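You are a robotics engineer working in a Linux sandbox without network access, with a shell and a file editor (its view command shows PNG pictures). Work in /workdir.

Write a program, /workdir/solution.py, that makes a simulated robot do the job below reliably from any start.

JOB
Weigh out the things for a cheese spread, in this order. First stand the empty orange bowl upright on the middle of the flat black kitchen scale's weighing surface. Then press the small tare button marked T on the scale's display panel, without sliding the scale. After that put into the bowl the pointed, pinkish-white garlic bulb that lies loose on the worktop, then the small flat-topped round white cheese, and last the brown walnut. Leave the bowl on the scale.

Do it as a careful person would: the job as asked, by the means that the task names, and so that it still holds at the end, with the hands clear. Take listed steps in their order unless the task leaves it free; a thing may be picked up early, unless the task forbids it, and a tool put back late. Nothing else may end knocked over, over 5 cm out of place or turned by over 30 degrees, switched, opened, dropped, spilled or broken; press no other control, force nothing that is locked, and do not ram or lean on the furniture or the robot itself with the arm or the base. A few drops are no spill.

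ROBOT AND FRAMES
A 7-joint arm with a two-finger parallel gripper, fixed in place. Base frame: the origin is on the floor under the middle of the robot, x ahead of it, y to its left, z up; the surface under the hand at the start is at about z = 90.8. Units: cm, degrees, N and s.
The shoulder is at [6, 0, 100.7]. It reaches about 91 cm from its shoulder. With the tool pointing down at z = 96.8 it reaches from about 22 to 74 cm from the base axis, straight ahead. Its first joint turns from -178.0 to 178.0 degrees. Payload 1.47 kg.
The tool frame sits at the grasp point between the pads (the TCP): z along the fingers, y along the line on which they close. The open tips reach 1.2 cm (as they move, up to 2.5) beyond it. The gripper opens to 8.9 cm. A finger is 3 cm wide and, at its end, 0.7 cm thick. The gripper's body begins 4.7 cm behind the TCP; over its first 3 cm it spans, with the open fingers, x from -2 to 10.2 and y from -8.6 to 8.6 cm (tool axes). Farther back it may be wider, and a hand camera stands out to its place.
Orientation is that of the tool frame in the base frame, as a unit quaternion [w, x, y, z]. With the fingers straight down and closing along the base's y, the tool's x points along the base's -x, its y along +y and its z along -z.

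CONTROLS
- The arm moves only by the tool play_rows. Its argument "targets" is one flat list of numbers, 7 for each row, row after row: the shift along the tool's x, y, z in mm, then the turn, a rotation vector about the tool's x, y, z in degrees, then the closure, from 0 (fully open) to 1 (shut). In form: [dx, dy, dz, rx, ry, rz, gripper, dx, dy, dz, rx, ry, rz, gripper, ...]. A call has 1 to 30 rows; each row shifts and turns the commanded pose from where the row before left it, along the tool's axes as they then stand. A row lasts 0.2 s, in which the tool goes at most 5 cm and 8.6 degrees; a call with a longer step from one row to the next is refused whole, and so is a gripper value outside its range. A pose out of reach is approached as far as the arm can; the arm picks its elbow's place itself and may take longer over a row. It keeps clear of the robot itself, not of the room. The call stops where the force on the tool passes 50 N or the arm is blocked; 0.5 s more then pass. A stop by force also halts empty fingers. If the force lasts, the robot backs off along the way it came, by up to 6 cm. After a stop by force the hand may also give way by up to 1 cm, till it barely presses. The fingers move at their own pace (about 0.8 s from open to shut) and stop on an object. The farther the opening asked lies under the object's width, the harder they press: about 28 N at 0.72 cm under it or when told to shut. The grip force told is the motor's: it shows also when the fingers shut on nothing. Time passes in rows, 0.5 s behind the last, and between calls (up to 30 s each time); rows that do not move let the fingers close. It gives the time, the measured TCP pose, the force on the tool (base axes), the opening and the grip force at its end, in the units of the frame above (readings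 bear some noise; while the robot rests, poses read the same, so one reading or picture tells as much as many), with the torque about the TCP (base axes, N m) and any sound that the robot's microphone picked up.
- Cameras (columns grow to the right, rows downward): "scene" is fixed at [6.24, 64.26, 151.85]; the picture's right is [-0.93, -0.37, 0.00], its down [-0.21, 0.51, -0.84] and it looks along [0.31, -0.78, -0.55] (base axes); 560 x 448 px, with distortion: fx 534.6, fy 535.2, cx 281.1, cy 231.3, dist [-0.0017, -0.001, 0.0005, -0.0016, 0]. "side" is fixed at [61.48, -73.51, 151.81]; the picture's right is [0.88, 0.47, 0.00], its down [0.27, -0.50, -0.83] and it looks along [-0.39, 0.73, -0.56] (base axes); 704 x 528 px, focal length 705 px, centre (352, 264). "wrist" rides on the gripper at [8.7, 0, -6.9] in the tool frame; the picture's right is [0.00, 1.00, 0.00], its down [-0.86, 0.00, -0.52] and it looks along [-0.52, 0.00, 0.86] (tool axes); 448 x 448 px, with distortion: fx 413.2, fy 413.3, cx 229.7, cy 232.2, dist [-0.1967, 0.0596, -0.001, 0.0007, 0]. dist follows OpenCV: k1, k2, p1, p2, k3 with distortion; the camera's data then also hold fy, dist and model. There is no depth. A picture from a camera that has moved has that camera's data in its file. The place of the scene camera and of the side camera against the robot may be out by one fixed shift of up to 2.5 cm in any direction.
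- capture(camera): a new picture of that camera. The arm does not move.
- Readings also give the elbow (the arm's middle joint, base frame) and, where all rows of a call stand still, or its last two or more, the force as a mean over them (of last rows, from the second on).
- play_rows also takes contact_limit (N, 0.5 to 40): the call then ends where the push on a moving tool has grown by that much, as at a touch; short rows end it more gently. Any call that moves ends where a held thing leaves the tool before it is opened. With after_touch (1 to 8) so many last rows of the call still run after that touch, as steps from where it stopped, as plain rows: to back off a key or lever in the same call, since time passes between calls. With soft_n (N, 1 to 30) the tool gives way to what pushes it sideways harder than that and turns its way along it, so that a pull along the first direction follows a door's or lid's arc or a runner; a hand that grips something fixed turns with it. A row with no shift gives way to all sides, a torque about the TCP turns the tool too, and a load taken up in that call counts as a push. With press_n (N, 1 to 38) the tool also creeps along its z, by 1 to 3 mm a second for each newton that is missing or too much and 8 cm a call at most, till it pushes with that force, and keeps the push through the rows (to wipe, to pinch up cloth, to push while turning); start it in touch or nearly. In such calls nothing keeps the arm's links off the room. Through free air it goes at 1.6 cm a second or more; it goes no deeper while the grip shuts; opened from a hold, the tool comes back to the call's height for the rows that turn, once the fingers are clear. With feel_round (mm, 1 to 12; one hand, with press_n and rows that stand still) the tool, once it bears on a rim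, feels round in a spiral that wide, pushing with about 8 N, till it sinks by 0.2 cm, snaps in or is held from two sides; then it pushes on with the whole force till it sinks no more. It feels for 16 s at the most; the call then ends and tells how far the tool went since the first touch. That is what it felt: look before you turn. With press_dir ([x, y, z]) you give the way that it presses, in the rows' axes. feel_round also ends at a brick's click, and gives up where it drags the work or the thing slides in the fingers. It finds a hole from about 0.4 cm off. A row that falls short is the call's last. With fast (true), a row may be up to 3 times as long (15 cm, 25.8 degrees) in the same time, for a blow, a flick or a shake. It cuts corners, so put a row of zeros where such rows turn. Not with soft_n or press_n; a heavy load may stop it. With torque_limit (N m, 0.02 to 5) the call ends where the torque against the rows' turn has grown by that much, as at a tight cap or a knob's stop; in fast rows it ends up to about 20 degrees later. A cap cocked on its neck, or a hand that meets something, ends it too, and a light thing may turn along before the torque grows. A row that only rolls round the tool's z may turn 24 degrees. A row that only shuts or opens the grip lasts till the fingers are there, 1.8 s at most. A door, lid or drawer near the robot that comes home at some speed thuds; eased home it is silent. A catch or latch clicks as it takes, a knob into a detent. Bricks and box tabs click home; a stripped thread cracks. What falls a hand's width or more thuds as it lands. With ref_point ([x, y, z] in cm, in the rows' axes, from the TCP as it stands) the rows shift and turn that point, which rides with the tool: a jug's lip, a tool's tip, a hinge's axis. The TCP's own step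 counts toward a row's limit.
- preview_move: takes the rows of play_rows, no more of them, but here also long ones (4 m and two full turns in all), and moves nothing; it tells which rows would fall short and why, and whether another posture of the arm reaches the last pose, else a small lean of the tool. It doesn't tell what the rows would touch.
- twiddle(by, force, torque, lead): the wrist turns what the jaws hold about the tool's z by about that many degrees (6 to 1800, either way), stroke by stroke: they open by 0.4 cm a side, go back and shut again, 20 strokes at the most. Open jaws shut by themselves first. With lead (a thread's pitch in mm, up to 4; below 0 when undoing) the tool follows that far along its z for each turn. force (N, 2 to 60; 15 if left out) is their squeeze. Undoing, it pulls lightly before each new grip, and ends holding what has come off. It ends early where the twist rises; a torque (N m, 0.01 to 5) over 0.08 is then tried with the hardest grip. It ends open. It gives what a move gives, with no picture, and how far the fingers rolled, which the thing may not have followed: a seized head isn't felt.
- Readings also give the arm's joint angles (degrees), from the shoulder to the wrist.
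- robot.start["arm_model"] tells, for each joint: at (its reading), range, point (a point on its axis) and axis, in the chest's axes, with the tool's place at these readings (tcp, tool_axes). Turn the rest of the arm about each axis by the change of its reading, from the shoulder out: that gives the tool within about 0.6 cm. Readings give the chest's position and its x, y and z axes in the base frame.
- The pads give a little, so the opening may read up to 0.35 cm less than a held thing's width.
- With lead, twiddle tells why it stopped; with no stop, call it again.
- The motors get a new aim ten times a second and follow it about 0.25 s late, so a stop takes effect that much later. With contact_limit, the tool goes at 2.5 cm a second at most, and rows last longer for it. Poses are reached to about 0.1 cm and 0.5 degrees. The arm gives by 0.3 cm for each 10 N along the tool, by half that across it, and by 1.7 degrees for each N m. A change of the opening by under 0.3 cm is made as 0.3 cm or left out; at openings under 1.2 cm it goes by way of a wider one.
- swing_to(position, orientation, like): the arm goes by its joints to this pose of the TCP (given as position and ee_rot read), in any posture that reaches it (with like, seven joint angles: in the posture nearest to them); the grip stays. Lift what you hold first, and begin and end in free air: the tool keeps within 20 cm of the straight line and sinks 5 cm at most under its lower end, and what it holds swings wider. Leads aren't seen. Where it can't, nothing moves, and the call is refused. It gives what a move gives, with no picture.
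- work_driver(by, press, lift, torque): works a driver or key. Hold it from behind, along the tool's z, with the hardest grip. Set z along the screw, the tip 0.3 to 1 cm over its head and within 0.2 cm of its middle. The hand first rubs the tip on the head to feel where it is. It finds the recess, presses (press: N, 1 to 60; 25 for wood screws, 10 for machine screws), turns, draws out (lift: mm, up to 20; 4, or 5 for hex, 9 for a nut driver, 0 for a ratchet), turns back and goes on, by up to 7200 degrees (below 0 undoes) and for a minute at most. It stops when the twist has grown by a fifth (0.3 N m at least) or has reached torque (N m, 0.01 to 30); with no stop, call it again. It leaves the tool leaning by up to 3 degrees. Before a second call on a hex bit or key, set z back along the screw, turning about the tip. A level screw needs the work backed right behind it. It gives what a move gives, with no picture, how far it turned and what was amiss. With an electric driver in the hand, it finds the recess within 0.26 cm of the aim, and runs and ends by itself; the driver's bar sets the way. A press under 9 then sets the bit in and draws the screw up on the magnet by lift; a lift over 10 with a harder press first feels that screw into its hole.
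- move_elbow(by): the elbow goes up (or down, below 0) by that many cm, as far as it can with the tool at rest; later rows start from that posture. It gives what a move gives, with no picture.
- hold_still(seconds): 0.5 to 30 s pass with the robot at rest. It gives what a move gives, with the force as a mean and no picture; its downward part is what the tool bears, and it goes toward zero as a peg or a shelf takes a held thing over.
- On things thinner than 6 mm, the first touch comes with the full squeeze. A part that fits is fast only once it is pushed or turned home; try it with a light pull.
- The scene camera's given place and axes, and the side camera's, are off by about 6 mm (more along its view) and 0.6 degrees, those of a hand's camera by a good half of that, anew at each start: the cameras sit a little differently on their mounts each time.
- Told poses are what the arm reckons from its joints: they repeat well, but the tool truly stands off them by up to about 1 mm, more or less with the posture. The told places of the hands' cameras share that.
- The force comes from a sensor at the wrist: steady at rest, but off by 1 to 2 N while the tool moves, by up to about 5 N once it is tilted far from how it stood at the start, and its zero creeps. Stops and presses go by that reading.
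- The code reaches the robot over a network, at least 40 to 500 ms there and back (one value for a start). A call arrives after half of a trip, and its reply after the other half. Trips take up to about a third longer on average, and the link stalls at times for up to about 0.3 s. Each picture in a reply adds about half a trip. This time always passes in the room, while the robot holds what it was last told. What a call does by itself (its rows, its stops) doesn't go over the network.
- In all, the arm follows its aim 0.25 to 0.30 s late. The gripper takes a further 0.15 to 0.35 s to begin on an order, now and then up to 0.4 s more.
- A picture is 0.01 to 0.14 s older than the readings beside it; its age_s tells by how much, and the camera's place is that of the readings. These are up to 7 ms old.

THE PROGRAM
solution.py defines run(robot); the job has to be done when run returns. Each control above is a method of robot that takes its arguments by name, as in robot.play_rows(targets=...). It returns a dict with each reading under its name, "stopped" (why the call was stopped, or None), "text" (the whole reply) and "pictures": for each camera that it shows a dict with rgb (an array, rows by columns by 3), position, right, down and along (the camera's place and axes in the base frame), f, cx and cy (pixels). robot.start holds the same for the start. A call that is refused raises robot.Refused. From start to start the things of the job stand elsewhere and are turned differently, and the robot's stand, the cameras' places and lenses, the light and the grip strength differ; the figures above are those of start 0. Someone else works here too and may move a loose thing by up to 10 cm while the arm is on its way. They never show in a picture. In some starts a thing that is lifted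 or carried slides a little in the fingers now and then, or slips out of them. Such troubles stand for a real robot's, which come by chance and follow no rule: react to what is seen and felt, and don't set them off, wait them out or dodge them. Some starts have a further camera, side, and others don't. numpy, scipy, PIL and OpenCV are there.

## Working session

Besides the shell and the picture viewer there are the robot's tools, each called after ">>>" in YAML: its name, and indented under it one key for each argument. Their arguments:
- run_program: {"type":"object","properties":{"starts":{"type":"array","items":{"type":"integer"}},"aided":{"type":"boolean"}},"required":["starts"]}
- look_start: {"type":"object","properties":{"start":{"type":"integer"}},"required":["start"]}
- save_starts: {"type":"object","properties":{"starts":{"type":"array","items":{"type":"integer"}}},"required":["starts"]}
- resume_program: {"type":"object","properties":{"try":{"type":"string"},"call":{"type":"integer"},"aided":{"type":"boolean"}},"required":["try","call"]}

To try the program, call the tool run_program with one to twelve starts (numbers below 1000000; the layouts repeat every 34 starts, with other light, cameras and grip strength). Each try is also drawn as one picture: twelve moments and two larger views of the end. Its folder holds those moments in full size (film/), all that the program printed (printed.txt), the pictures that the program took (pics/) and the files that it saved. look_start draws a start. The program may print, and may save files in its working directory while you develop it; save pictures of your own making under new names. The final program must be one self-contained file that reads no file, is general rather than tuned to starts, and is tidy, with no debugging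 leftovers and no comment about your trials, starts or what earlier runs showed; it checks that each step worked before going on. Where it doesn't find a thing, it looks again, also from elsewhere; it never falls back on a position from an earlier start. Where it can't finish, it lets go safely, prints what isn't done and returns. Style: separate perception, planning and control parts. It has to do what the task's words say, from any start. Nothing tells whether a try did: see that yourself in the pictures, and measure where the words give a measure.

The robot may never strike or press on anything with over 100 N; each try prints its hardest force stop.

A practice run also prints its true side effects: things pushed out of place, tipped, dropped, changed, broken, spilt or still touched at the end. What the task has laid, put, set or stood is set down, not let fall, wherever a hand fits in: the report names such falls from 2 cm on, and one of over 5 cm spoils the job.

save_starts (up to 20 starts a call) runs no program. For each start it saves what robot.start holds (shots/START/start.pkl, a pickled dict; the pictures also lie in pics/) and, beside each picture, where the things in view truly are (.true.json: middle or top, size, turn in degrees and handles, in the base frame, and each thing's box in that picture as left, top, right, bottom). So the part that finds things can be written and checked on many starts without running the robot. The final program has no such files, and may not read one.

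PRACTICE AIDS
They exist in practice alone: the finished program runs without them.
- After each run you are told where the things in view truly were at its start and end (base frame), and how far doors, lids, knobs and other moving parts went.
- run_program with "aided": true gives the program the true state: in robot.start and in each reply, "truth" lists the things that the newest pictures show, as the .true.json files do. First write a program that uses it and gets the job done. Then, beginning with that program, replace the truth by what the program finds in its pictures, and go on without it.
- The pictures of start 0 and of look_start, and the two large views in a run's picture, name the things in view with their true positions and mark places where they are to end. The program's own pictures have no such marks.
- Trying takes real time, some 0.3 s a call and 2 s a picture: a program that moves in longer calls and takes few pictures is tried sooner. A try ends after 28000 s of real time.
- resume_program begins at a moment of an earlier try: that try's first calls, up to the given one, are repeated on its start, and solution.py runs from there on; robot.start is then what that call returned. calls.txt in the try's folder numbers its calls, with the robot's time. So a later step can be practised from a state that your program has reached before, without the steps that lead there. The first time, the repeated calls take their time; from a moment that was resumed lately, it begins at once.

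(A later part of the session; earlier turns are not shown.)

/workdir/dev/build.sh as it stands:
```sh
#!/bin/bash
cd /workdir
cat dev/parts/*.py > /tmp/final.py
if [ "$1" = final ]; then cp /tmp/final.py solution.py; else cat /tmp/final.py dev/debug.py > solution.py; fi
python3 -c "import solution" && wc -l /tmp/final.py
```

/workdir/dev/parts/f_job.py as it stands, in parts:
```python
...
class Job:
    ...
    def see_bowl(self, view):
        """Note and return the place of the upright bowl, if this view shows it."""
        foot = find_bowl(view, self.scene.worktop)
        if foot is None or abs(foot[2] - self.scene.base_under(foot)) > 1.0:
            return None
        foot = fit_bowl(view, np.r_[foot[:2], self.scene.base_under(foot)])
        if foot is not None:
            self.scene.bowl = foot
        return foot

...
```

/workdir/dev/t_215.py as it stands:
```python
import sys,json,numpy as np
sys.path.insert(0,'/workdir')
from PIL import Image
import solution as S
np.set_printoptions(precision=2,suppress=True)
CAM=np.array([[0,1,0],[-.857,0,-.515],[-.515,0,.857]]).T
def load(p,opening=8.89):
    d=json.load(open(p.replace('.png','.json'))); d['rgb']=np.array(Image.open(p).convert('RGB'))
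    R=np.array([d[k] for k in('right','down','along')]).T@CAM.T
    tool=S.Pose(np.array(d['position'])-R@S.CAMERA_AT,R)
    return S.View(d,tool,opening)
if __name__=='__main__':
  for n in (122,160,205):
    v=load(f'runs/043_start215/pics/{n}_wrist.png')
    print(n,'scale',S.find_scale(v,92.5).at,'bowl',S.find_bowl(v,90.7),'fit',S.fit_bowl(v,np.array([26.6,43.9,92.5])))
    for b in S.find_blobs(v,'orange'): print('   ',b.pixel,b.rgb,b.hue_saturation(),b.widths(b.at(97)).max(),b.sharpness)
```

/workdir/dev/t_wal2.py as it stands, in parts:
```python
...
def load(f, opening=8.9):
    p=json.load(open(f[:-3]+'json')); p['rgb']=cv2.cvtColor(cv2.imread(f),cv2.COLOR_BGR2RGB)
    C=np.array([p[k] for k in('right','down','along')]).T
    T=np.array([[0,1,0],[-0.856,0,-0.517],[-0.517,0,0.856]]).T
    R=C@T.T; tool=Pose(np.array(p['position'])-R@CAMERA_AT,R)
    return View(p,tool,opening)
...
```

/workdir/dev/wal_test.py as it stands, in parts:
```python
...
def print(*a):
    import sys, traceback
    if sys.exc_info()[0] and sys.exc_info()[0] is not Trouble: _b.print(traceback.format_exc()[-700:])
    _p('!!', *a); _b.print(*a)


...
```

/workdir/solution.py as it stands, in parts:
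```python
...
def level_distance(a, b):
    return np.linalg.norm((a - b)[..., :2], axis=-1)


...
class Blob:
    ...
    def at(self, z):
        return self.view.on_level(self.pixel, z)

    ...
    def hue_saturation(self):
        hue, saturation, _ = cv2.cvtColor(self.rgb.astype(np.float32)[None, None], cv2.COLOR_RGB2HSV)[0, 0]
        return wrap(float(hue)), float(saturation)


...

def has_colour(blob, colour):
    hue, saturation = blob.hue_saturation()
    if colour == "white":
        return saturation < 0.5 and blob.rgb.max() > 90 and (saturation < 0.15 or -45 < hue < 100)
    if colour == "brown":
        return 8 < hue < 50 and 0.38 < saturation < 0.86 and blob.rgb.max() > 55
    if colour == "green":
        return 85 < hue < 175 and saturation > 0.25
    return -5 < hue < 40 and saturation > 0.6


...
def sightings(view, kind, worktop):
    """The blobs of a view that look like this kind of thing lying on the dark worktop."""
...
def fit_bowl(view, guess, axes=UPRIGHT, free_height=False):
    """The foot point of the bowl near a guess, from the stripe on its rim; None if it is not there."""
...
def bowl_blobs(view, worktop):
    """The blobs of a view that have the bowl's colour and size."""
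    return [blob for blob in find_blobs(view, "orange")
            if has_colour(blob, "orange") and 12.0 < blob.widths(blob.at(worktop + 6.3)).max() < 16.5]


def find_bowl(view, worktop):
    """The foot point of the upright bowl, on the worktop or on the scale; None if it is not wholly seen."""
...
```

```bash
cd /workdir && python - <<'E'
import pickle,numpy as np,glob,re
r=pickle.load(open('/tmp/margin.pkl','rb'))
w=[x for x in r if x[0]=='white' and 3.9<x[5] and x[3]<0.6 and x[7]>0.85 and not -10<x[2]<70]
for x in w: print(x[1][5:],np.round(x[2:6],2))
print('notbowl low sat')
for x in r:
    if x[0]=='notbowl' and x[3]<0.66: print(x[1][5:],np.round(x[2:7],2))
d={}
for t in sorted(glob.glob('runs/0[23][0-9]*/trace.txt')+glob.glob('runs/04*/trace.txt')):
    k=None
    for l in open(t):
        m=re.match(r'>> is_in_bowl (\w+)',l)
        if m:k=m[1]
        m=re.match(r'\s+= changed_area ([\d.]+)',l)
        if m:d.setdefault(k,[]).append(float(m[1]))
for k,v in d.items(): print(k,np.sort(np.round(v,1)).tolist())
E
```

```text
020_start106/pics/121_wrist.png [-1.448e+01  1.200e-01  2.360e+02  4.800e+00]
028_start119/pics/144_wrist.png [-1.50e+01  8.00e-02  2.09e+02  4.74e+00]
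028_start123/pics/123_wrist.png [8.571e+01 3.000e-02 2.220e+02 4.710e+00]
029_start133/pics/126_wrist.png [-3.00e+01  7.00e-02  2.02e+02  4.74e+00]
033_start136/pics/123_wrist.png [-3.00e+01  7.00e-02  1.39e+02  4.75e+00]
033_start136/pics/126_wrist.png [-9.00e+01  6.00e-02  1.44e+02  4.65e+00]
033_start136/pics/163_wrist.png [-2.40e+01  4.00e-02  1.42e+02  5.98e+00]
033_start136/pics/167_wrist.png [-1.20e+01  4.00e-02  1.42e+02  6.16e+00]
035_start153/pics/124_wrist.png [-1.412e+01  1.000e-01  2.525e+02  4.690e+00]
035_start154/pics/128_wrist.png [-1.575e+02  2.000e-02  1.840e+02  4.890e+00]
035_start154/pics/165_wrist.png [1.1333e+02 5.0000e-02 1.9800e+02 6.2500e+00]
035_start154/pics/168_wrist.png [1.20e+02 5.00e-02 2.16e+02 6.33e+00]
035_start157/pics/125_wrist.png [7.059e+01 8.000e-02 2.020e+02 4.760e+00]
037_start167/pics/126_wrist.png [-2.118e+01  8.000e-02  2.220e+02  4.860e+00]
041_start187/pics/126_wrist.png [1.0615e+02 6.0000e-02 2.1400e+02 4.7400e+00]
043_start208/pics/127_wrist.png [-2.00e+01  4.00e-02  2.17e+02  4.87e+00]
043_start215/pics/125_wrist.png [-16.22   0.2  187.     4.95]
043_start215/pics/163_wrist.png [-2.357e+01  1.100e-01  2.490e+02  6.280e+00]
043_start215/pics/166_wrist.png [-2.75e+01  1.10e-01  2.26e+02  6.45e+00]
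notbowl low sat
013_start19/pics/062_wrist.png [2.676e+01 6.300e-01 1.170e+02 1.019e+01 3.000e-02]
026_start12/pics/242_wrist.png [ -6.38   0.45 105.    10.56   0.14]
026_start12/pics/262_wrist.png [ -2.73   0.44 101.    11.88   0.12]
028_start121/pics/066_wrist.png [3.046e+01 5.900e-01 1.100e+02 1.060e+01 3.000e-02]
035_start155/pics/063_wrist.png [2.667e+01 6.500e-01 1.110e+02 1.094e+01 3.000e-02]
041_start189/pics/064_wrist.png [2.379e+01 5.800e-01 1.000e+02 1.102e+01 3.000e-02]
042_start199/pics/060_wrist.png [1.404e+01 4.200e-01 1.130e+02 1.056e+01 5.000e-02]
garlic [0.0, 0.0, 0.0, 0.0, 0.0, 40.0, 40.0, 40.4, 40.8, 41.4, 41.5, 41.7, 42.2, 42.2, 43.0, 43.1, 43.4, 44.5, 45.0, 45.2, 46.3, 48.0, 48.6, 50.9, 51.0, 52.0, 53.6, 54.7, 54.9, 57.6, 59.1]
cheese [0.0, 0.0, 0.0, 0.0, 0.0, 0.0, 0.0, 0.0, 0.0, 0.0, 0.0, 0.0, 0.0, 0.0, 0.0, 0.0, 0.0, 52.5, 54.7, 55.2, 55.8, 56.7, 57.2, 57.3, 57.5, 58.2, 58.5, 58.6, 58.8, 58.9, 59.1, 59.4, 59.4, 59.5, 60.2, 60.6, 60.8, 60.9, 61.0, 61.5, 61.6, 61.7, 64.2]
walnut [0.0, 0.0, 0.0, 0.0, 0.0, 0.0, 0.0, 0.0, 14.8, 17.8, 17.9, 18.1, 19.3, 19.5, 19.8, 20.2, 20.5, 20.8, 20.8, 21.1, 21.1, 21.1, 21.7, 22.0, 22.7, 22.8, 23.5, 24.0, 24.0, 24.3, 25.0, 27.3, 29.4]
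```

```bash
cd /workdir && python - <<'E'
def rep(f,a,b):
    s=open(f).read(); assert s.count(a)==1,(f,a,s.count(a)); open(f,'w').write(s.replace(a,b))
import glob
f=[p for p in glob.glob('dev/parts/*.py') if 'def has_colour' in open(p).read()][0]
rep(f,"    return -5 < hue < 40 and saturation > 0.6\n","    return -15 < hue < 40 and saturation > 0.45\n")
rep(f,"saturation < 0.5 and blob.rgb.max() > 90 and (saturation < 0.15 or -45 < hue < 100)","saturation < 0.52 and blob.rgb.max() > 90 and (saturation < 0.18 or -65 < hue < 100)")
rep('dev/parts/f_job.py','''        """Note and return the place of the upright bowl, if this view shows it."""
        foot = find_bowl(view, self.scene.worktop)
''','''        """Note and return the place of the upright bowl, if this view shows it by its colour or by its rim alone."""
        foot = find_bowl(view, self.scene.worktop)
        if foot is None and self.scene.bowl is not None:
            foot = fit_bowl(view, self.scene.bowl, free_height=True)
''')
E
dev/build.sh final && python dev/t_215.py && awk 'length>120' solution.py | wc -l && diff dev/final_v7.py solution.py; cp solution.py dev/final_v8.py
```

```text
1556 /tmp/final.py
122 scale [26.06 43.83 92.5 ] bowl [26.06 43.89 92.68] fit [26.08 43.92 92.5 ]
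    [232.86 129.81] [159.  62.  55.] (4.038461685180664, 0.6540880799293518) 14.490095228722431 0.1801301265756289
160 scale [26.08 43.83 92.5 ] bowl [26.12 43.9  92.63] fit [26.13 43.92 92.5 ]
    [233.51 130.43] [151.  60.  56.] (2.526315689086914, 0.6291390657424927) 14.48199936745152 0.17835159103075662
205 scale [26.09 43.84 92.5 ] bowl [26.13 43.91 92.61] fit [26.14 43.93 92.5 ]
    [233.67 130.2 ] [134.  61.  56.] (3.846153974533081, 0.5820895433425903) 14.387149228347646 0.14671708395083746
    [300.91 186.73] [164.  81.  65.] (9.696969985961914, 0.6036585569381714) 2.709908742499056 0.03721830683449904
0
313c313
<         return saturation < 0.5 and blob.rgb.max() > 90 and (saturation < 0.15 or -45 < hue < 100)
---
>         return saturation < 0.52 and blob.rgb.max() > 90 and (saturation < 0.18 or -65 < hue < 100)
318c318
<     return -5 < hue < 40 and saturation > 0.6
---
>     return -15 < hue < 40 and saturation > 0.45
1266c1266
<         """Note and return the place of the upright bowl, if this view shows it."""
---
>         """Note and return the place of the upright bowl, if this view shows it by its colour or by its rim alone."""
1267a1268,1269
>         if foot is None and self.scene.bowl is not None:
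>             foot = fit_bowl(view, self.scene.bowl, free_height=True)
```

```bash
cd /workdir && cat > dev/t_margin2.py <<'E'
import sys,glob,os,numpy as np
sys.path.insert(0,'/workdir'); sys.path.insert(0,'/workdir/dev')
import cv2; cv2.setNumThreads(1)
import solution as S, final_v7 as O
from t_215 import load
from multiprocessing import Pool
def one(run):
    out=[]
    pics=sorted(glob.glob(run+'/pics/*_wrist.png'),key=lambda p:int(os.path.basename(p).split('_')[0]))[1:29]
    views=[load(p) for p in pics]
    feet=[S.find_bowl(v,91) for v in views]
    m=np.median([f for f in feet if f is not None],axis=0)
    for p,v,f in zip(pics,views,feet):
        if f is not None and S.level_distance(f,m)>3: out.append(('FAR BOWL',p,f.round(1),m.round(1)))
        for b in S.bowl_blobs(v,91):
            if not O.has_colour(b,'orange'): out.append(('new orange',p,np.round(b.hue_saturation(),2),b.at(97).round(1),m.round(1)))
        for k in (S.GARLIC,S.CHEESE):
            for b in S.sightings(v,k,91):
                if not O.has_colour(b,'white'): out.append(('new white',k.name,p,np.round(b.hue_saturation(),2),b.at(93).round(1)))
    return out
runs=sorted(glob.glob('runs/04[123]_*'))
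with Pool(2) as P:
    for o in sum(P.map(one,runs),[]): print(*o)
print(len(runs))
E
time OMP_NUM_THREADS=1 python dev/t_margin2.py | cut -c1-200 | tail -70
```

```text
new orange runs/041_start185/pics/019_wrist.png [28.74  0.59] [ 70.6 -80.8  97. ] [17.6 39.9 91.2]
new orange runs/041_start186/pics/017_wrist.png [25.98  0.58] [ 44.  -52.4  97. ] [33.  23.4 92.1]
new orange runs/041_start186/pics/025_wrist.png [27.1   0.58] [ 64.1 -30.   97. ] [33.  23.4 92.1]
new orange runs/041_start188/pics/023_wrist.png [30.89  0.54] [ 71.2 -20.   97. ] [31.7 33.2 91.8]
new orange runs/041_start192/pics/024_wrist.png [25.54  0.56] [ 70.1 -29.4  97. ] [37.2 20.7 91.3]
new orange runs/042_start193/pics/020_wrist.png [25.54  0.58] [ 71.9 -32.5  97. ] [39.7 39.8 91.5]
new orange runs/042_start193/pics/020_wrist.png [25.54  0.58] [ 70.5 -37.1  97. ] [39.7 39.8 91.5]
new orange runs/042_start193/pics/023_wrist.png [25.63  0.58] [ 70.1 -36.5  97. ] [39.7 39.8 91.5]
new orange runs/042_start193/pics/043_wrist.png [28.89  0.57] [55.3 91.8 97. ] [39.7 39.8 91.5]
new white cheese runs/042_start194/pics/057_wrist.png [-138.18    0.18] [12.4 33.1 93. ]
new orange runs/042_start195/pics/021_wrist.png [31.61  0.55] [ 70.5 -29.4  97. ] [23.5 37.  91. ]
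new orange runs/042_start196/pics/017_wrist.png [24.91  0.52] [ 43.1 -56.2  97. ] [31.9 29.4 91.5]
new orange runs/042_start196/pics/019_wrist.png [22.7   0.57] [ 49.9 -44.3  97. ] [31.9 29.4 91.5]
new white cheese runs/042_start202/pics/009_wrist.png [-151.76    0.16] [31.4  7.9 93. ]
new orange runs/042_start203/pics/016_wrist.png [26.54  0.5 ] [ 39.9 -46.5  97. ] [41.6 52.3 90.3]
new orange runs/043_start207/pics/019_wrist.png [27.69  0.52] [ 54.5 -45.5  97. ] [26.2 43.7 92. ]
new orange runs/043_start208/pics/019_wrist.png [32.9   0.53] [ 68.4 -32.2  97. ] [39.3 35.4 91.8]
new orange runs/043_start209/pics/017_wrist.png [30.   0.6] [ 70.7 -35.6  97. ] [49.9 37.4 90.9]
new orange runs/043_start209/pics/017_wrist.png [30.   0.6] [ 69.4 -39.9  97. ] [49.9 37.4 90.9]
new orange runs/043_start209/pics/021_wrist.png [30.    0.59] [ 71.4 -34.5  97. ] [49.9 37.4 90.9]
new orange runs/043_start209/pics/021_wrist.png [30.    0.59] [ 70.5 -38.5  97. ] [49.9 37.4 90.9]
new orange runs/043_start209/pics/024_wrist.png [30.32  0.6 ] [ 71.9 -33.1  97. ] [49.9 37.4 90.9]
new orange runs/043_start209/pics/024_wrist.png [30.    0.59] [ 70.9 -37.2  97. ] [49.9 37.4 90.9]
new orange runs/043_start210/pics/019_wrist.png [22.34  0.56] [ 67.8 -36.   97. ] [37.4 31.3 91.2]
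new orange runs/043_start210/pics/021_wrist.png [22.17  0.56] [ 68.6 -35.6  97. ] [37.4 31.3 91.2]
new orange runs/043_start211/pics/016_wrist.png [19.71  0.56] [ 83.1 -66.   97. ] [20.4 47.  91.9]
new orange runs/043_start211/pics/019_wrist.png [22.42  0.57] [ 81.5 -67.8  97. ] [20.4 47.  91.9]
new orange runs/043_start212/pics/018_wrist.png [22.5  0.6] [ 67.8 -36.9  97. ] [36.7 24.6 91.3]
new orange runs/043_start213/pics/002_wrist.png [-8.14  0.47] [-2.1 55.1 97. ] [32.7 20.2 89.1]
new orange runs/043_start215/pics/022_wrist.png [16.42  0.59] [ 90.4 -29.1  97. ] [44.4 29.6 90.8]
new orange runs/043_start215/pics/024_wrist.png [16.36  0.59] [ 90.2 -29.3  97. ] [44.4 29.6 90.8]
new orange runs/043_start215/pics/027_wrist.png [15.92  0.6 ] [ 90.  -29.5  97. ] [44.4 29.6 90.8]
new orange runs/043_start215/pics/044_wrist.png [15.69  0.52] [38.5 76.7 97. ] [44.4 29.6 90.8]
new orange runs/043_start215/pics/046_wrist.png [21.05  0.48] [48.4 89.1 97. ] [44.4 29.6 90.8]
34
real	1m12.806s
user	2m6.161s
sys	0m2.444s
```

>>> run_program:
  starts: [215]

```text
start 215: the program ran to its end; ended at 376 s after 213 calls; force stops 0; side effects: none; picture: runs/044_start215/film.png
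truly, at the start (base frame, cm): cereal bowl middle [44.9, 29.4, 94.2], turned 8.0 degrees; kitchen scale pan top [26.5, 43.9, 92.5], turned -46.0 degrees; kitchen scale tare button middle [22.9, 32.7, 92.6], slid to -0.0 (shut 0.0, open 0.2); garlic middle [33.1, 20.6, 93.0], turned 120.0 degrees; goat cheese middle [37.9, 13.4, 92.2], turned -27.0 degrees; walnut middle [70.2, 8.1, 91.9], turned -46.0 degrees; herb tin middle [67.7, 17.0, 93.0], turned -136.0 degrees
truly, at the end (base frame, cm): cereal bowl middle [26.3, 44.0, 96.0], turned 38.0 degrees; kitchen scale pan top [26.5, 43.9, 92.5], turned -46.0 degrees; kitchen scale tare button middle [22.9, 32.7, 92.6], slid to -0.0 (shut 0.0, open 0.2); garlic middle [27.1, 45.1, 96.4], turned 77.0 degrees; goat cheese middle [25.8, 42.1, 97.3], turned -5.0 degrees; walnut middle [25.1, 47.9, 97.7], turned 120.0 degrees; kitchen scale middle [25.3, 42.7, 91.6], turned -46.0 degrees; garlic jar lid middle [53.3, 55.5, 106.3], turned -136.0 degrees; garlic jar middle [53.3, 55.5, 97.7], turned -136.0 degrees; garlic middle [50.7, 57.8, 93.3], turned 71.0 degrees
truly, parts that move: kitchen scale tare button slides from 0 (shut) to 2 (open) mm: -0 at the start, -0 to 2 on the way, -0 at the end
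Done: the bowl stands on the tared scale with the garlic, the cheese and the walnut in it.
```

```bash
cd /workdir && sed -i 's/(saturation < 0.18 or -65 < hue < 100)/(saturation < 0.15 or -65 < hue < 100)/; s/return -15 < hue < 40 and saturation > 0.45/return -15 < hue < 40 and saturation > 0.5/' dev/parts/*.py && dev/build.sh final && diff dev/final_v7.py solution.py; cp solution.py dev/final_v8.py; python dev/t_215.py | grep scale
```

```text
1556 /tmp/final.py
313c313
<         return saturation < 0.5 and blob.rgb.max() > 90 and (saturation < 0.15 or -45 < hue < 100)
---
>         return saturation < 0.52 and blob.rgb.max() > 90 and (saturation < 0.15 or -65 < hue < 100)
318c318
<     return -5 < hue < 40 and saturation > 0.6
---
>     return -15 < hue < 40 and saturation > 0.5
1266c1266
<         """Note and return the place of the upright bowl, if this view shows it."""
---
>         """Note and return the place of the upright bowl, if this view shows it by its colour or by its rim alone."""
1267a1268,1269
>         if foot is None and self.scene.bowl is not None:
>             foot = fit_bowl(view, self.scene.bowl, free_height=True)
122 scale [26.06 43.83 92.5 ] bowl [26.06 43.89 92.68] fit [26.08 43.92 92.5 ]
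160 scale [26.08 43.83 92.5 ] bowl [26.12 43.9  92.63] fit [26.13 43.92 92.5 ]
205 scale [26.09 43.84 92.5 ] bowl [26.13 43.91 92.61] fit [26.14 43.93 92.5 ]
```

>>> run_program:
  starts: [216,217,218,219,220,221,222,223,224,225,226,227]

```text
start 216: the program ran to its end; ended at 344 s after 206 calls; force stops 0; side effects: none; picture: runs/045_start216/film.png
truly, at the start (base frame, cm): cereal bowl middle [54.9, 5.5, 94.9], turned -175.0 degrees; kitchen scale pan top [55.3, 22.2, 93.2], turned -90.0 degrees; kitchen scale tare button middle [44.9, 16.7, 93.3], slid to -0.0 (shut 0.0, open 0.2); garlic middle [40.1, -0.9, 93.7], turned 108.0 degrees; goat cheese middle [45.7, -35.1, 92.9], turned 101.0 degrees; walnut middle [53.2, -16.4, 92.5], turned 20.0 degrees; kitchen scale middle [53.5, 22.2, 92.3], turned -90.0 degrees; garlic jar lid middle [82.5, 8.6, 107.0], turned -180.0 degrees; garlic jar middle [82.5, 8.6, 98.4], turned -180.0 degrees
truly, at the end (base frame, cm): cereal bowl middle [55.4, 22.1, 96.7], turned -163.0 degrees; kitchen scale pan top [55.3, 22.2, 93.2], turned -90.0 degrees; kitchen scale tare button middle [44.9, 16.7, 93.3], slid to -0.0 (shut 0.0, open 0.2); garlic middle [56.6, 22.3, 97.0], turned 135.0 degrees; goat cheese middle [53.2, 21.8, 98.1], turned 151.0 degrees; walnut middle [57.2, 25.6, 98.4], turned 67.0 degrees; kitchen scale middle [53.5, 22.2, 92.3], turned -90.0 degrees; garlic jar lid middle [82.5, 8.6, 107.0], turned -180.0 degrees; garlic jar middle [82.5, 8.6, 98.4], turned -180.0 degrees; garlic middle [82.2, 12.0, 94.0], turned 27.0 degrees
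truly, parts that move: kitchen scale tare button slides from 0 (shut) to 2 (open) mm: -0 at the start, -0 to 2 on the way, -0 at the end
Done: the bowl stands on the tared scale with the garlic, the cheese and the walnut in it.

start 217: the program ran to its end; ended at 308 s after 210 calls; force stops 0; side effects: none; picture: runs/045_start217/film.png
truly, at the start (base frame, cm): cereal bowl middle [51.7, 2.8, 93.8], turned 80.0 degrees; kitchen scale pan top [53.5, 21.6, 92.1], turned -92.0 degrees; kitchen scale tare button middle [42.9, 16.5, 92.2], slid to -0.0 (shut 0.0, open 0.2); garlic middle [50.0, -31.8, 92.6], turned -44.0 degrees; goat cheese middle [37.8, -26.3, 91.8], turned -86.0 degrees; walnut middle [48.7, -12.1, 91.4], turned 28.0 degrees; herb tin middle [62.6, -26.7, 92.6], turned 178.0 degrees
truly, at the end (base frame, cm): cereal bowl middle [53.3, 21.7, 95.6], turned 80.0 degrees; kitchen scale pan top [53.5, 21.6, 92.1], turned -92.0 degrees; kitchen scale tare button middle [42.9, 16.5, 92.2], slid to -0.0 (shut 0.0, open 0.2); garlic middle [54.3, 22.6, 95.9], turned 60.0 degrees; goat cheese middle [51.9, 20.5, 96.8], turned -22.0 degrees; walnut middle [54.5, 25.6, 97.3], turned 93.0 degrees; kitchen scale middle [51.7, 21.7, 91.2], turned -92.0 degrees; garlic jar lid middle [80.2, 5.5, 105.9], turned 178.0 degrees; wooden spoon middle [82.3, 32.5, 106.7], turned 178.0 degrees; garlic jar middle [80.2, 5.5, 97.3], turned 178.0 degrees; garlic middle [80.0, 9.0, 92.9], turned 25.0 degrees
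truly, parts that move: kitchen scale tare button slides from 0 (shut) to 2 (open) mm: -0 at the start, -0 to 2 on the way, -0 at the end; pan cupboard right door turns from 0 (shut) to 92 (open) degrees: 0 at the start, 0 to 0 on the way, 0 at the end
Done: the bowl stands on the tared scale with the garlic, the cheese and the walnut in it.

start 218: the program ran to its end; ended at 326 s after 206 calls; force stops 0; side effects: none; picture: runs/045_start218/film.png
truly, at the start (base frame, cm): cereal bowl middle [44.8, 29.8, 94.0], turned 103.0 degrees; kitchen scale pan top [20.1, 46.2, 92.3], turned -46.0 degrees; kitchen scale tare button middle [16.5, 35.0, 92.4], slid to -0.0 (shut 0.0, open 0.2); garlic middle [29.1, 14.7, 92.8], turned 33.0 degrees; goat cheese middle [67.0, 4.5, 92.0], turned 26.0 degrees; walnut middle [38.4, 11.6, 91.6], turned 135.0 degrees; kitchen scale middle [18.8, 44.9, 91.4], turned -46.0 degrees
truly, at the end (base frame, cm): cereal bowl middle [20.0, 46.1, 95.8], turned 132.0 degrees; kitchen scale pan top [20.1, 46.2, 92.3], turned -46.0 degrees; kitchen scale tare button middle [16.5, 35.0, 92.4], slid to -0.0 (shut 0.0, open 0.2); garlic middle [20.5, 47.4, 96.1], turned 117.0 degrees; goat cheese middle [20.1, 44.0, 97.1], turned 124.0 degrees; walnut middle [17.9, 49.5, 97.1], turned -97.0 degrees; kitchen scale middle [18.8, 44.9, 91.4], turned -46.0 degrees; garlic jar lid middle [47.8, 56.7, 106.1], turned -136.0 degrees; wooden spoon middle [29.8, 76.9, 106.9], turned -136.0 degrees; garlic jar middle [47.8, 56.7, 97.5], turned -136.0 degrees; garlic middle [45.2, 59.0, 93.0], turned 71.0 degrees
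truly, parts that move: kitchen scale tare button slides from 0 (shut) to 2 (open) mm: -0 at the start, -0 to 2 on the way, -0 at the end
Done: the bowl stands on the tared scale with the garlic, the cheese and the walnut in it.

start 219: the program ran to its end; ended at 363 s after 205 calls; force stops 0; side effects: none; picture: runs/045_start219/film.png
truly, at the start (base frame, cm): cereal bowl middle [17.6, 40.1, 94.5], turned 20.0 degrees; kitchen scale pan top [7.0, 57.1, 92.8], turned -46.0 degrees; kitchen scale tare button middle [3.4, 45.9, 92.9], slid to -0.0 (shut 0.0, open 0.2); garlic middle [35.7, 8.1, 93.3], turned -145.0 degrees; goat cheese middle [39.1, 19.0, 92.5], turned -114.0 degrees; walnut middle [30.8, 30.6, 92.2], turned 77.0 degrees; kitchen scale middle [5.7, 55.9, 91.9], turned -46.0 degrees
truly, at the end (base frame, cm): cereal bowl middle [7.2, 57.2, 96.3], turned 18.0 degrees; kitchen scale pan top [7.0, 57.1, 92.8], turned -46.0 degrees; kitchen scale tare button middle [3.4, 45.9, 92.9], slid to -0.0 (shut 0.0, open 0.2); garlic middle [7.8, 58.9, 96.7], turned -64.0 degrees; goat cheese middle [6.9, 55.6, 97.3], turned -39.0 degrees; walnut middle [4.7, 59.9, 98.0], turned 126.0 degrees; kitchen scale middle [5.7, 55.9, 91.9], turned -46.0 degrees; wooden spoon middle [27.3, 77.0, 107.4], turned -136.0 degrees; garlic jar lid middle [45.2, 56.8, 106.6], turned -136.0 degrees; short spatula middle [34.4, 78.0, 104.6], turned -136.0 degrees; utensil pot middle [31.0, 77.9, 99.0], turned -136.0 degrees
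truly, parts that move: kitchen scale tare button slides from 0 (shut) to 2 (open) mm: -0 at the start, -0 to 2 on the way, -0 at the end; air fryer timer dial turns from 0 (shut) to 270 (open) degrees: 0 at the start, 0 to 0 on the way, 0 at the end; cooker timer knob turns from 0 (shut) to 300 (open) degrees: 0 at the start, 0 to 0 on the way, 0 at the end; plate warmer knob turns from 0 (shut) to 160 (open) degrees: 0 at the start, 0 to 0 on the way, 0 at the end
Done: the bowl stands on the tared scale with the garlic, the cheese and the walnut in it.

start 220: the program ran to its end; ended at 315 s after 205 calls; force stops 0; side effects: none; picture: runs/045_start220/film.png
truly, at the start (base frame, cm): cereal bowl middle [32.7, 23.2, 95.5], turned -39.0 degrees; kitchen scale pan top [21.4, 44.8, 93.8], turned -46.0 degrees; kitchen scale tare button middle [17.8, 33.6, 93.9], slid to -0.0 (shut 0.0, open 0.2); garlic middle [56.4, -4.4, 94.3], turned 17.0 degrees; goat cheese middle [51.4, 23.4, 93.5], turned 123.0 degrees; walnut middle [46.8, 17.1, 93.1], turned 16.0 degrees; herb tin middle [62.7, 18.0, 94.3], turned -136.0 degrees; kitchen scale middle [20.1, 43.5, 92.9], turned -46.0 degrees; garlic jar lid middle [46.8, 57.7, 107.6], turned -136.0 degrees; garlic jar middle [46.8, 57.7, 99.0], turned -136.0 degrees; garlic middle [51.0, 55.1, 94.3], turned -59.0 degrees; garlic middle [44.2, 60.0, 94.6], turned 71.0 degrees
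truly, at the end (base frame, cm): cereal bowl middle [21.3, 44.8, 97.3], turned -9.0 degrees; kitchen scale pan top [21.4, 44.8, 93.8], turned -46.0 degrees; kitchen scale tare button middle [17.8, 33.6, 93.9], slid to -0.0 (shut 0.0, open 0.2); garlic middle [21.6, 46.1, 97.6], turned 106.0 degrees; goat cheese middle [20.6, 42.8, 98.8], turned 168.0 degrees; walnut middle [18.8, 47.9, 98.9], turned 109.0 degrees; kitchen scale middle [20.1, 43.5, 92.9], turned -46.0 degrees; garlic jar lid middle [46.8, 57.7, 107.6], turned -136.0 degrees; garlic jar middle [46.8, 57.7, 99.0], turned -136.0 degrees; garlic middle [44.2, 60.0, 94.6], turned 71.0 degrees
truly, parts that move: kitchen scale tare button slides from 0 (shut) to 2 (open) mm: -0 at the start, -0 to 2 on the way, -0 at the end
Done: the bowl stands on the tared scale with the garlic, the cheese and the walnut in it.

start 221: the program ran to its end; ended at 334 s after 232 calls; force stops 0; side effects: none; picture: runs/045_start221/film.png
truly, at the start (base frame, cm): cereal bowl middle [40.3, 32.9, 93.6], turned -132.0 degrees; kitchen scale pan top [26.0, 50.7, 91.9], turned -48.0 degrees; kitchen scale tare button middle [22.0, 39.7, 92.0], slid to -0.0 (shut 0.0, open 0.2); garlic middle [58.1, -1.9, 92.4], turned 172.0 degrees; goat cheese middle [56.7, 13.8, 91.6], turned 154.0 degrees; walnut middle [72.7, 12.4, 91.3], turned 15.0 degrees
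truly, at the end (base frame, cm): cereal bowl middle [26.0, 50.7, 95.4], turned -103.0 degrees; kitchen scale pan top [26.0, 50.7, 91.9], turned -48.0 degrees; kitchen scale tare button middle [22.0, 39.7, 92.0], slid to -0.0 (shut 0.0, open 0.2); garlic middle [26.6, 52.2, 95.7], turned -69.0 degrees; goat cheese middle [25.3, 48.8, 96.7], turned 170.0 degrees; walnut middle [24.7, 54.7, 97.1], turned 149.0 degrees; kitchen scale middle [24.7, 49.5, 91.0], turned -48.0 degrees; wooden spoon middle [41.0, 76.6, 106.5], turned -139.0 degrees; garlic jar lid middle [58.1, 55.7, 105.7], turned -138.0 degrees; garlic jar middle [58.1, 55.7, 97.1], turned -138.0 degrees; garlic middle [55.6, 58.1, 92.7], turned 68.0 degrees
truly, parts that move: kitchen scale tare button slides from 0 (shut) to 2 (open) mm: -0 at the start, -0 to 2 on the way, -0 at the end
Trying to put the cheese into the bowl: the cheese does not seem to be where it was.
Done: the bowl stands on the tared scale with the garlic, the cheese and the walnut in it.

start 222: the program ran to its end; ended at 400 s after 258 calls; force stops 0; side effects: none; picture: runs/045_start222/film.png
truly, at the start (base frame, cm): cereal bowl middle [32.3, 32.9, 95.2], turned 48.0 degrees; kitchen scale pan top [20.0, 49.4, 93.5], turned -39.0 degrees; kitchen scale tare button middle [17.7, 37.9, 93.6], slid to -0.0 (shut 0.0, open 0.2); garlic middle [58.5, 12.5, 94.0], turned -102.0 degrees; goat cheese middle [55.0, 3.2, 93.2], turned 83.0 degrees; walnut middle [44.6, 26.0, 92.8], turned 36.0 degrees
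truly, at the end (base frame, cm): cereal bowl middle [20.0, 49.4, 97.0], turned 78.0 degrees; kitchen scale pan top [20.0, 49.4, 93.5], turned -39.0 degrees; kitchen scale tare button middle [17.7, 37.9, 93.6], slid to -0.0 (shut 0.0, open 0.2); garlic middle [20.5, 51.0, 97.3], turned -69.0 degrees; goat cheese middle [19.4, 47.5, 98.3], turned 123.0 degrees; walnut middle [23.6, 51.4, 99.7], turned 36.0 degrees; kitchen scale middle [18.9, 48.1, 92.6], turned -39.0 degrees; garlic jar lid middle [45.0, 64.2, 107.3], turned -129.0 degrees; garlic jar middle [45.0, 64.2, 98.7], turned -129.0 degrees; wooden spoon middle [24.8, 82.2, 108.1], turned -130.0 degrees; garlic middle [42.1, 66.2, 94.3], turned 78.0 degrees
truly, parts that move: kitchen scale tare button slides from 0 (shut) to 2 (open) mm: -0 at the start, -0 to 2 on the way, -0 at the end
Trying to put the cheese into the bowl: it slipped from the fingers.
Trying to put the cheese into the bowl: the cheese does not seem to be where it was.
Done: the bowl stands on the tared scale with the garlic, the cheese and the walnut in it.

start 223: the program ran to its end; ended at 349 s after 227 calls; force stops 0; side effects: none; picture: runs/045_start223/film.png
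truly, at the start (base frame, cm): cereal bowl middle [58.6, 22.8, 95.0], turned 107.0 degrees; kitchen scale pan top [38.5, 37.1, 93.3], turned -51.0 degrees; kitchen scale tare button middle [33.8, 26.3, 93.4], slid to -0.0 (shut 0.0, open 0.2); garlic middle [53.6, -1.8, 93.8], turned -168.0 degrees; goat cheese middle [66.0, -1.3, 93.0], turned -1.0 degrees; walnut middle [79.0, -4.2, 92.6], turned 128.0 degrees; kitchen scale middle [37.1, 36.0, 92.4], turned -51.0 degrees
truly, at the end (base frame, cm): cereal bowl middle [38.3, 37.0, 96.8], turned 138.0 degrees; kitchen scale pan top [38.5, 37.1, 93.3], turned -51.0 degrees; kitchen scale tare button middle [33.8, 26.3, 93.4], slid to -0.0 (shut 0.0, open 0.2); garlic middle [39.5, 38.2, 97.1], turned -90.0 degrees; goat cheese middle [36.8, 36.0, 97.9], turned 64.0 degrees; walnut middle [42.5, 37.0, 98.1], turned 79.0 degrees; kitchen scale middle [37.1, 36.0, 92.4], turned -51.0 degrees; garlic jar lid middle [61.9, 51.5, 107.1], turned -141.0 degrees; garlic jar middle [61.9, 51.5, 98.5], turned -141.0 degrees; garlic middle [59.5, 54.0, 94.1], turned 66.0 degrees
truly, parts that move: kitchen scale tare button slides from 0 (shut) to 2 (open) mm: -0 at the start, -0 to 2 on the way, -0 at the end; air fryer timer dial turns from 0 (shut) to 270 (open) degrees: 0 at the start, 0 to 0 on the way, 0 at the end; air fryer drawer slides from 0 (shut) to 210 (open) mm: 0 at the start, 0 to 0 on the way, 0 at the end
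Trying to put the cheese into the bowl: the cheese does not seem to be where it was.
Done: the bowl stands on the tared scale with the garlic, the cheese and the walnut in it.

start 224: the program ran to its end; ended at 320 s after 212 calls; force stops 0; side effects: none; picture: runs/045_start224/film.png
truly, at the start (base frame, cm): cereal bowl middle [26.6, 28.0, 93.8], turned -27.0 degrees; kitchen scale pan top [11.6, 50.3, 92.1], turned -41.0 degrees; kitchen scale tare button middle [8.9, 38.8, 92.2], slid to -0.0 (shut 0.0, open 0.2); garlic middle [51.2, 13.6, 92.6], turned 46.0 degrees; goat cheese middle [57.1, -1.2, 91.8], turned -162.0 degrees; walnut middle [42.2, 38.4, 91.4], turned -12.0 degrees; kitchen scale middle [10.5, 48.9, 91.2], turned -41.0 degrees
truly, at the end (base frame, cm): cereal bowl middle [11.2, 50.3, 95.6], turned 3.0 degrees; kitchen scale pan top [11.6, 50.3, 92.1], turned -41.0 degrees; kitchen scale tare button middle [8.9, 38.8, 92.2], slid to -0.0 (shut 0.0, open 0.2); garlic middle [11.5, 51.7, 95.9], turned 119.0 degrees; goat cheese middle [10.8, 48.4, 96.9], turned -66.0 degrees; walnut middle [14.7, 51.4, 96.2], turned 76.0 degrees; kitchen scale middle [10.5, 48.9, 91.2], turned -41.0 degrees; wooden spoon middle [29.9, 78.7, 106.7], turned -132.0 degrees
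truly, parts that move: kitchen scale tare button slides from 0 (shut) to 2 (open) mm: -0 at the start, -0 to 2 on the way, -0 at the end; cooker timer knob turns from 0 (shut) to 300 (open) degrees: 0 at the start, 0 to 0 on the way, 0 at the end; plate warmer knob turns from 0 (shut) to 160 (open) degrees: 0 at the start, 0 to 0 on the way, 0 at the end
Done: the bowl stands on the tared scale with the garlic, the cheese and the walnut in it.

start 225: the program ran to its end; ended at 303 s after 209 calls; force stops 0; side effects: walnut was let fall 2 cm into its place; picture: runs/045_start225/film.png
truly, at the start (base frame, cm): cereal bowl middle [46.3, 10.7, 94.6], turned 65.0 degrees; kitchen scale pan top [38.1, 30.1, 92.9], turned -87.0 degrees; kitchen scale tare button middle [28.0, 24.1, 93.0], slid to -0.0 (shut 0.0, open 0.2); garlic middle [35.7, -29.9, 93.4], turned 138.0 degrees; goat cheese middle [42.9, -21.8, 92.6], turned 93.0 degrees; walnut middle [40.9, -8.7, 92.2], turned -148.0 degrees; kitchen scale middle [36.3, 30.1, 92.0], turned -87.0 degrees; wooden spoon middle [73.5, 36.8, 107.5], turned -178.0 degrees
truly, at the end (base frame, cm): cereal bowl middle [38.0, 30.1, 96.4], turned 96.0 degrees; kitchen scale pan top [38.1, 30.1, 92.9], turned -87.0 degrees; kitchen scale tare button middle [28.0, 24.2, 93.0], slid to -0.0 (shut 0.0, open 0.2); garlic middle [39.3, 31.2, 96.7], turned -91.0 degrees; goat cheese middle [36.7, 28.8, 97.6], turned 112.0 degrees; walnut middle [37.2, 33.8, 97.4], turned -140.0 degrees; kitchen scale middle [36.3, 30.1, 92.0], turned -87.0 degrees
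truly, parts that move: kitchen scale tare button slides from 0 (shut) to 2 (open) mm: -0 at the start, -0 to 2 on the way, -0 at the end; cooker timer knob turns from 0 (shut) to 300 (open) degrees: 0 at the start, 0 to 0 on the way, 0 at the end; plate warmer knob turns from 0 (shut) to 160 (open) degrees: 0 at the start, 0 to 0 on the way, 0 at the end
Done: the bowl stands on the tared scale with the garlic, the cheese and the walnut in it.

start 226: the program ran to its end; ended at 328 s after 221 calls; force stops 0; side effects: none; picture: runs/045_start226/film.png
truly, at the start (base frame, cm): cereal bowl middle [37.2, 20.8, 94.6], turned -35.0 degrees; kitchen scale pan top [28.5, 37.8, 92.9], turned -41.0 degrees; kitchen scale tare button middle [25.7, 26.3, 93.0], slid to -0.0 (shut 0.0, open 0.2); garlic middle [62.7, 20.2, 93.4], turned -29.0 degrees; goat cheese middle [59.0, -4.1, 92.6], turned 80.0 degrees; walnut middle [63.2, 8.9, 92.3], turned -20.0 degrees; kitchen scale middle [27.3, 36.4, 92.0], turned -41.0 degrees; garlic jar lid middle [48.4, 56.5, 106.7], turned -131.0 degrees; wooden spoon middle [28.9, 75.2, 107.6], turned -132.0 degrees
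truly, at the end (base frame, cm): cereal bowl middle [28.3, 37.6, 96.4], turned -4.0 degrees; kitchen scale pan top [28.5, 37.8, 92.9], turned -41.0 degrees; kitchen scale tare button middle [25.7, 26.3, 93.0], slid to -0.0 (shut 0.0, open 0.2); garlic middle [29.0, 38.8, 96.8], turned 80.0 degrees; goat cheese middle [27.6, 35.9, 97.6], turned 150.0 degrees; walnut middle [27.0, 41.3, 97.5], turned 59.0 degrees; kitchen scale middle [27.3, 36.4, 92.0], turned -41.0 degrees; garlic jar lid middle [48.4, 56.5, 106.7], turned -131.0 degrees; garlic jar middle [48.4, 56.5, 98.1], turned -131.0 degrees; garlic middle [45.6, 58.6, 93.7], turned 75.0 degrees
truly, parts that move: kitchen scale tare button slides from 0 (shut) to 2 (open) mm: -0 at the start, -0 to 2 on the way, -0 at the end; cooker timer knob turns from 0 (shut) to 300 (open) degrees: 0 at the start, 0 to 0 on the way, 0 at the end; plate warmer knob turns from 0 (shut) to 160 (open) degrees: 0 at the start, 0 to 0 on the way, 0 at the end; tall oven knob turns from 0 (shut) to 220 (open) degrees: 0 at the start, 0 to 0 on the way, 0 at the end
Done: the bowl stands on the tared scale with the garlic, the cheese and the walnut in it.

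start 227: the program ran to its end; ended at 414 s after 208 calls; force stops 0; side effects: none; picture: runs/045_start227/film.png
truly, at the start (base frame, cm): cereal bowl middle [39.7, 39.6, 95.0], turned 20.0 degrees; kitchen scale pan top [28.1, 58.2, 93.3], turned -47.0 degrees; kitchen scale tare button middle [24.3, 47.1, 93.4], slid to -0.0 (shut 0.0, open 0.2); garlic middle [50.1, 15.1, 93.8], turned -178.0 degrees; goat cheese middle [57.6, 8.3, 93.0], turned 127.0 degrees; walnut middle [53.7, 34.0, 92.7], turned -85.0 degrees
truly, at the end (base frame, cm): cereal bowl middle [28.1, 58.3, 96.8], turned 19.0 degrees; kitchen scale pan top [28.1, 58.2, 93.3], turned -47.0 degrees; kitchen scale tare button middle [24.3, 47.1, 93.4], slid to -0.0 (shut 0.0, open 0.2); garlic middle [28.5, 59.9, 97.1], turned -67.0 degrees; goat cheese middle [27.0, 56.6, 98.0], turned -175.0 degrees; walnut middle [31.9, 59.8, 98.4], turned -152.0 degrees; kitchen scale middle [26.8, 57.0, 92.4], turned -47.0 degrees; wooden spoon middle [39.9, 76.2, 108.0], turned -137.0 degrees; garlic jar lid middle [57.6, 55.7, 107.1], turned -137.0 degrees; utensil pot middle [43.7, 77.0, 99.5], turned -137.0 degrees; garlic jar middle [57.6, 55.7, 98.5], turned -137.0 degrees; garlic middle [55.0, 58.1, 94.1], turned 70.0 degrees
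truly, parts that move: kitchen scale tare button slides from 0 (shut) to 2 (open) mm: -0 at the start, -0 to 2 on the way, -0 at the end
Done: the bowl stands on the tared scale with the garlic, the cheese and the walnut in it.
```

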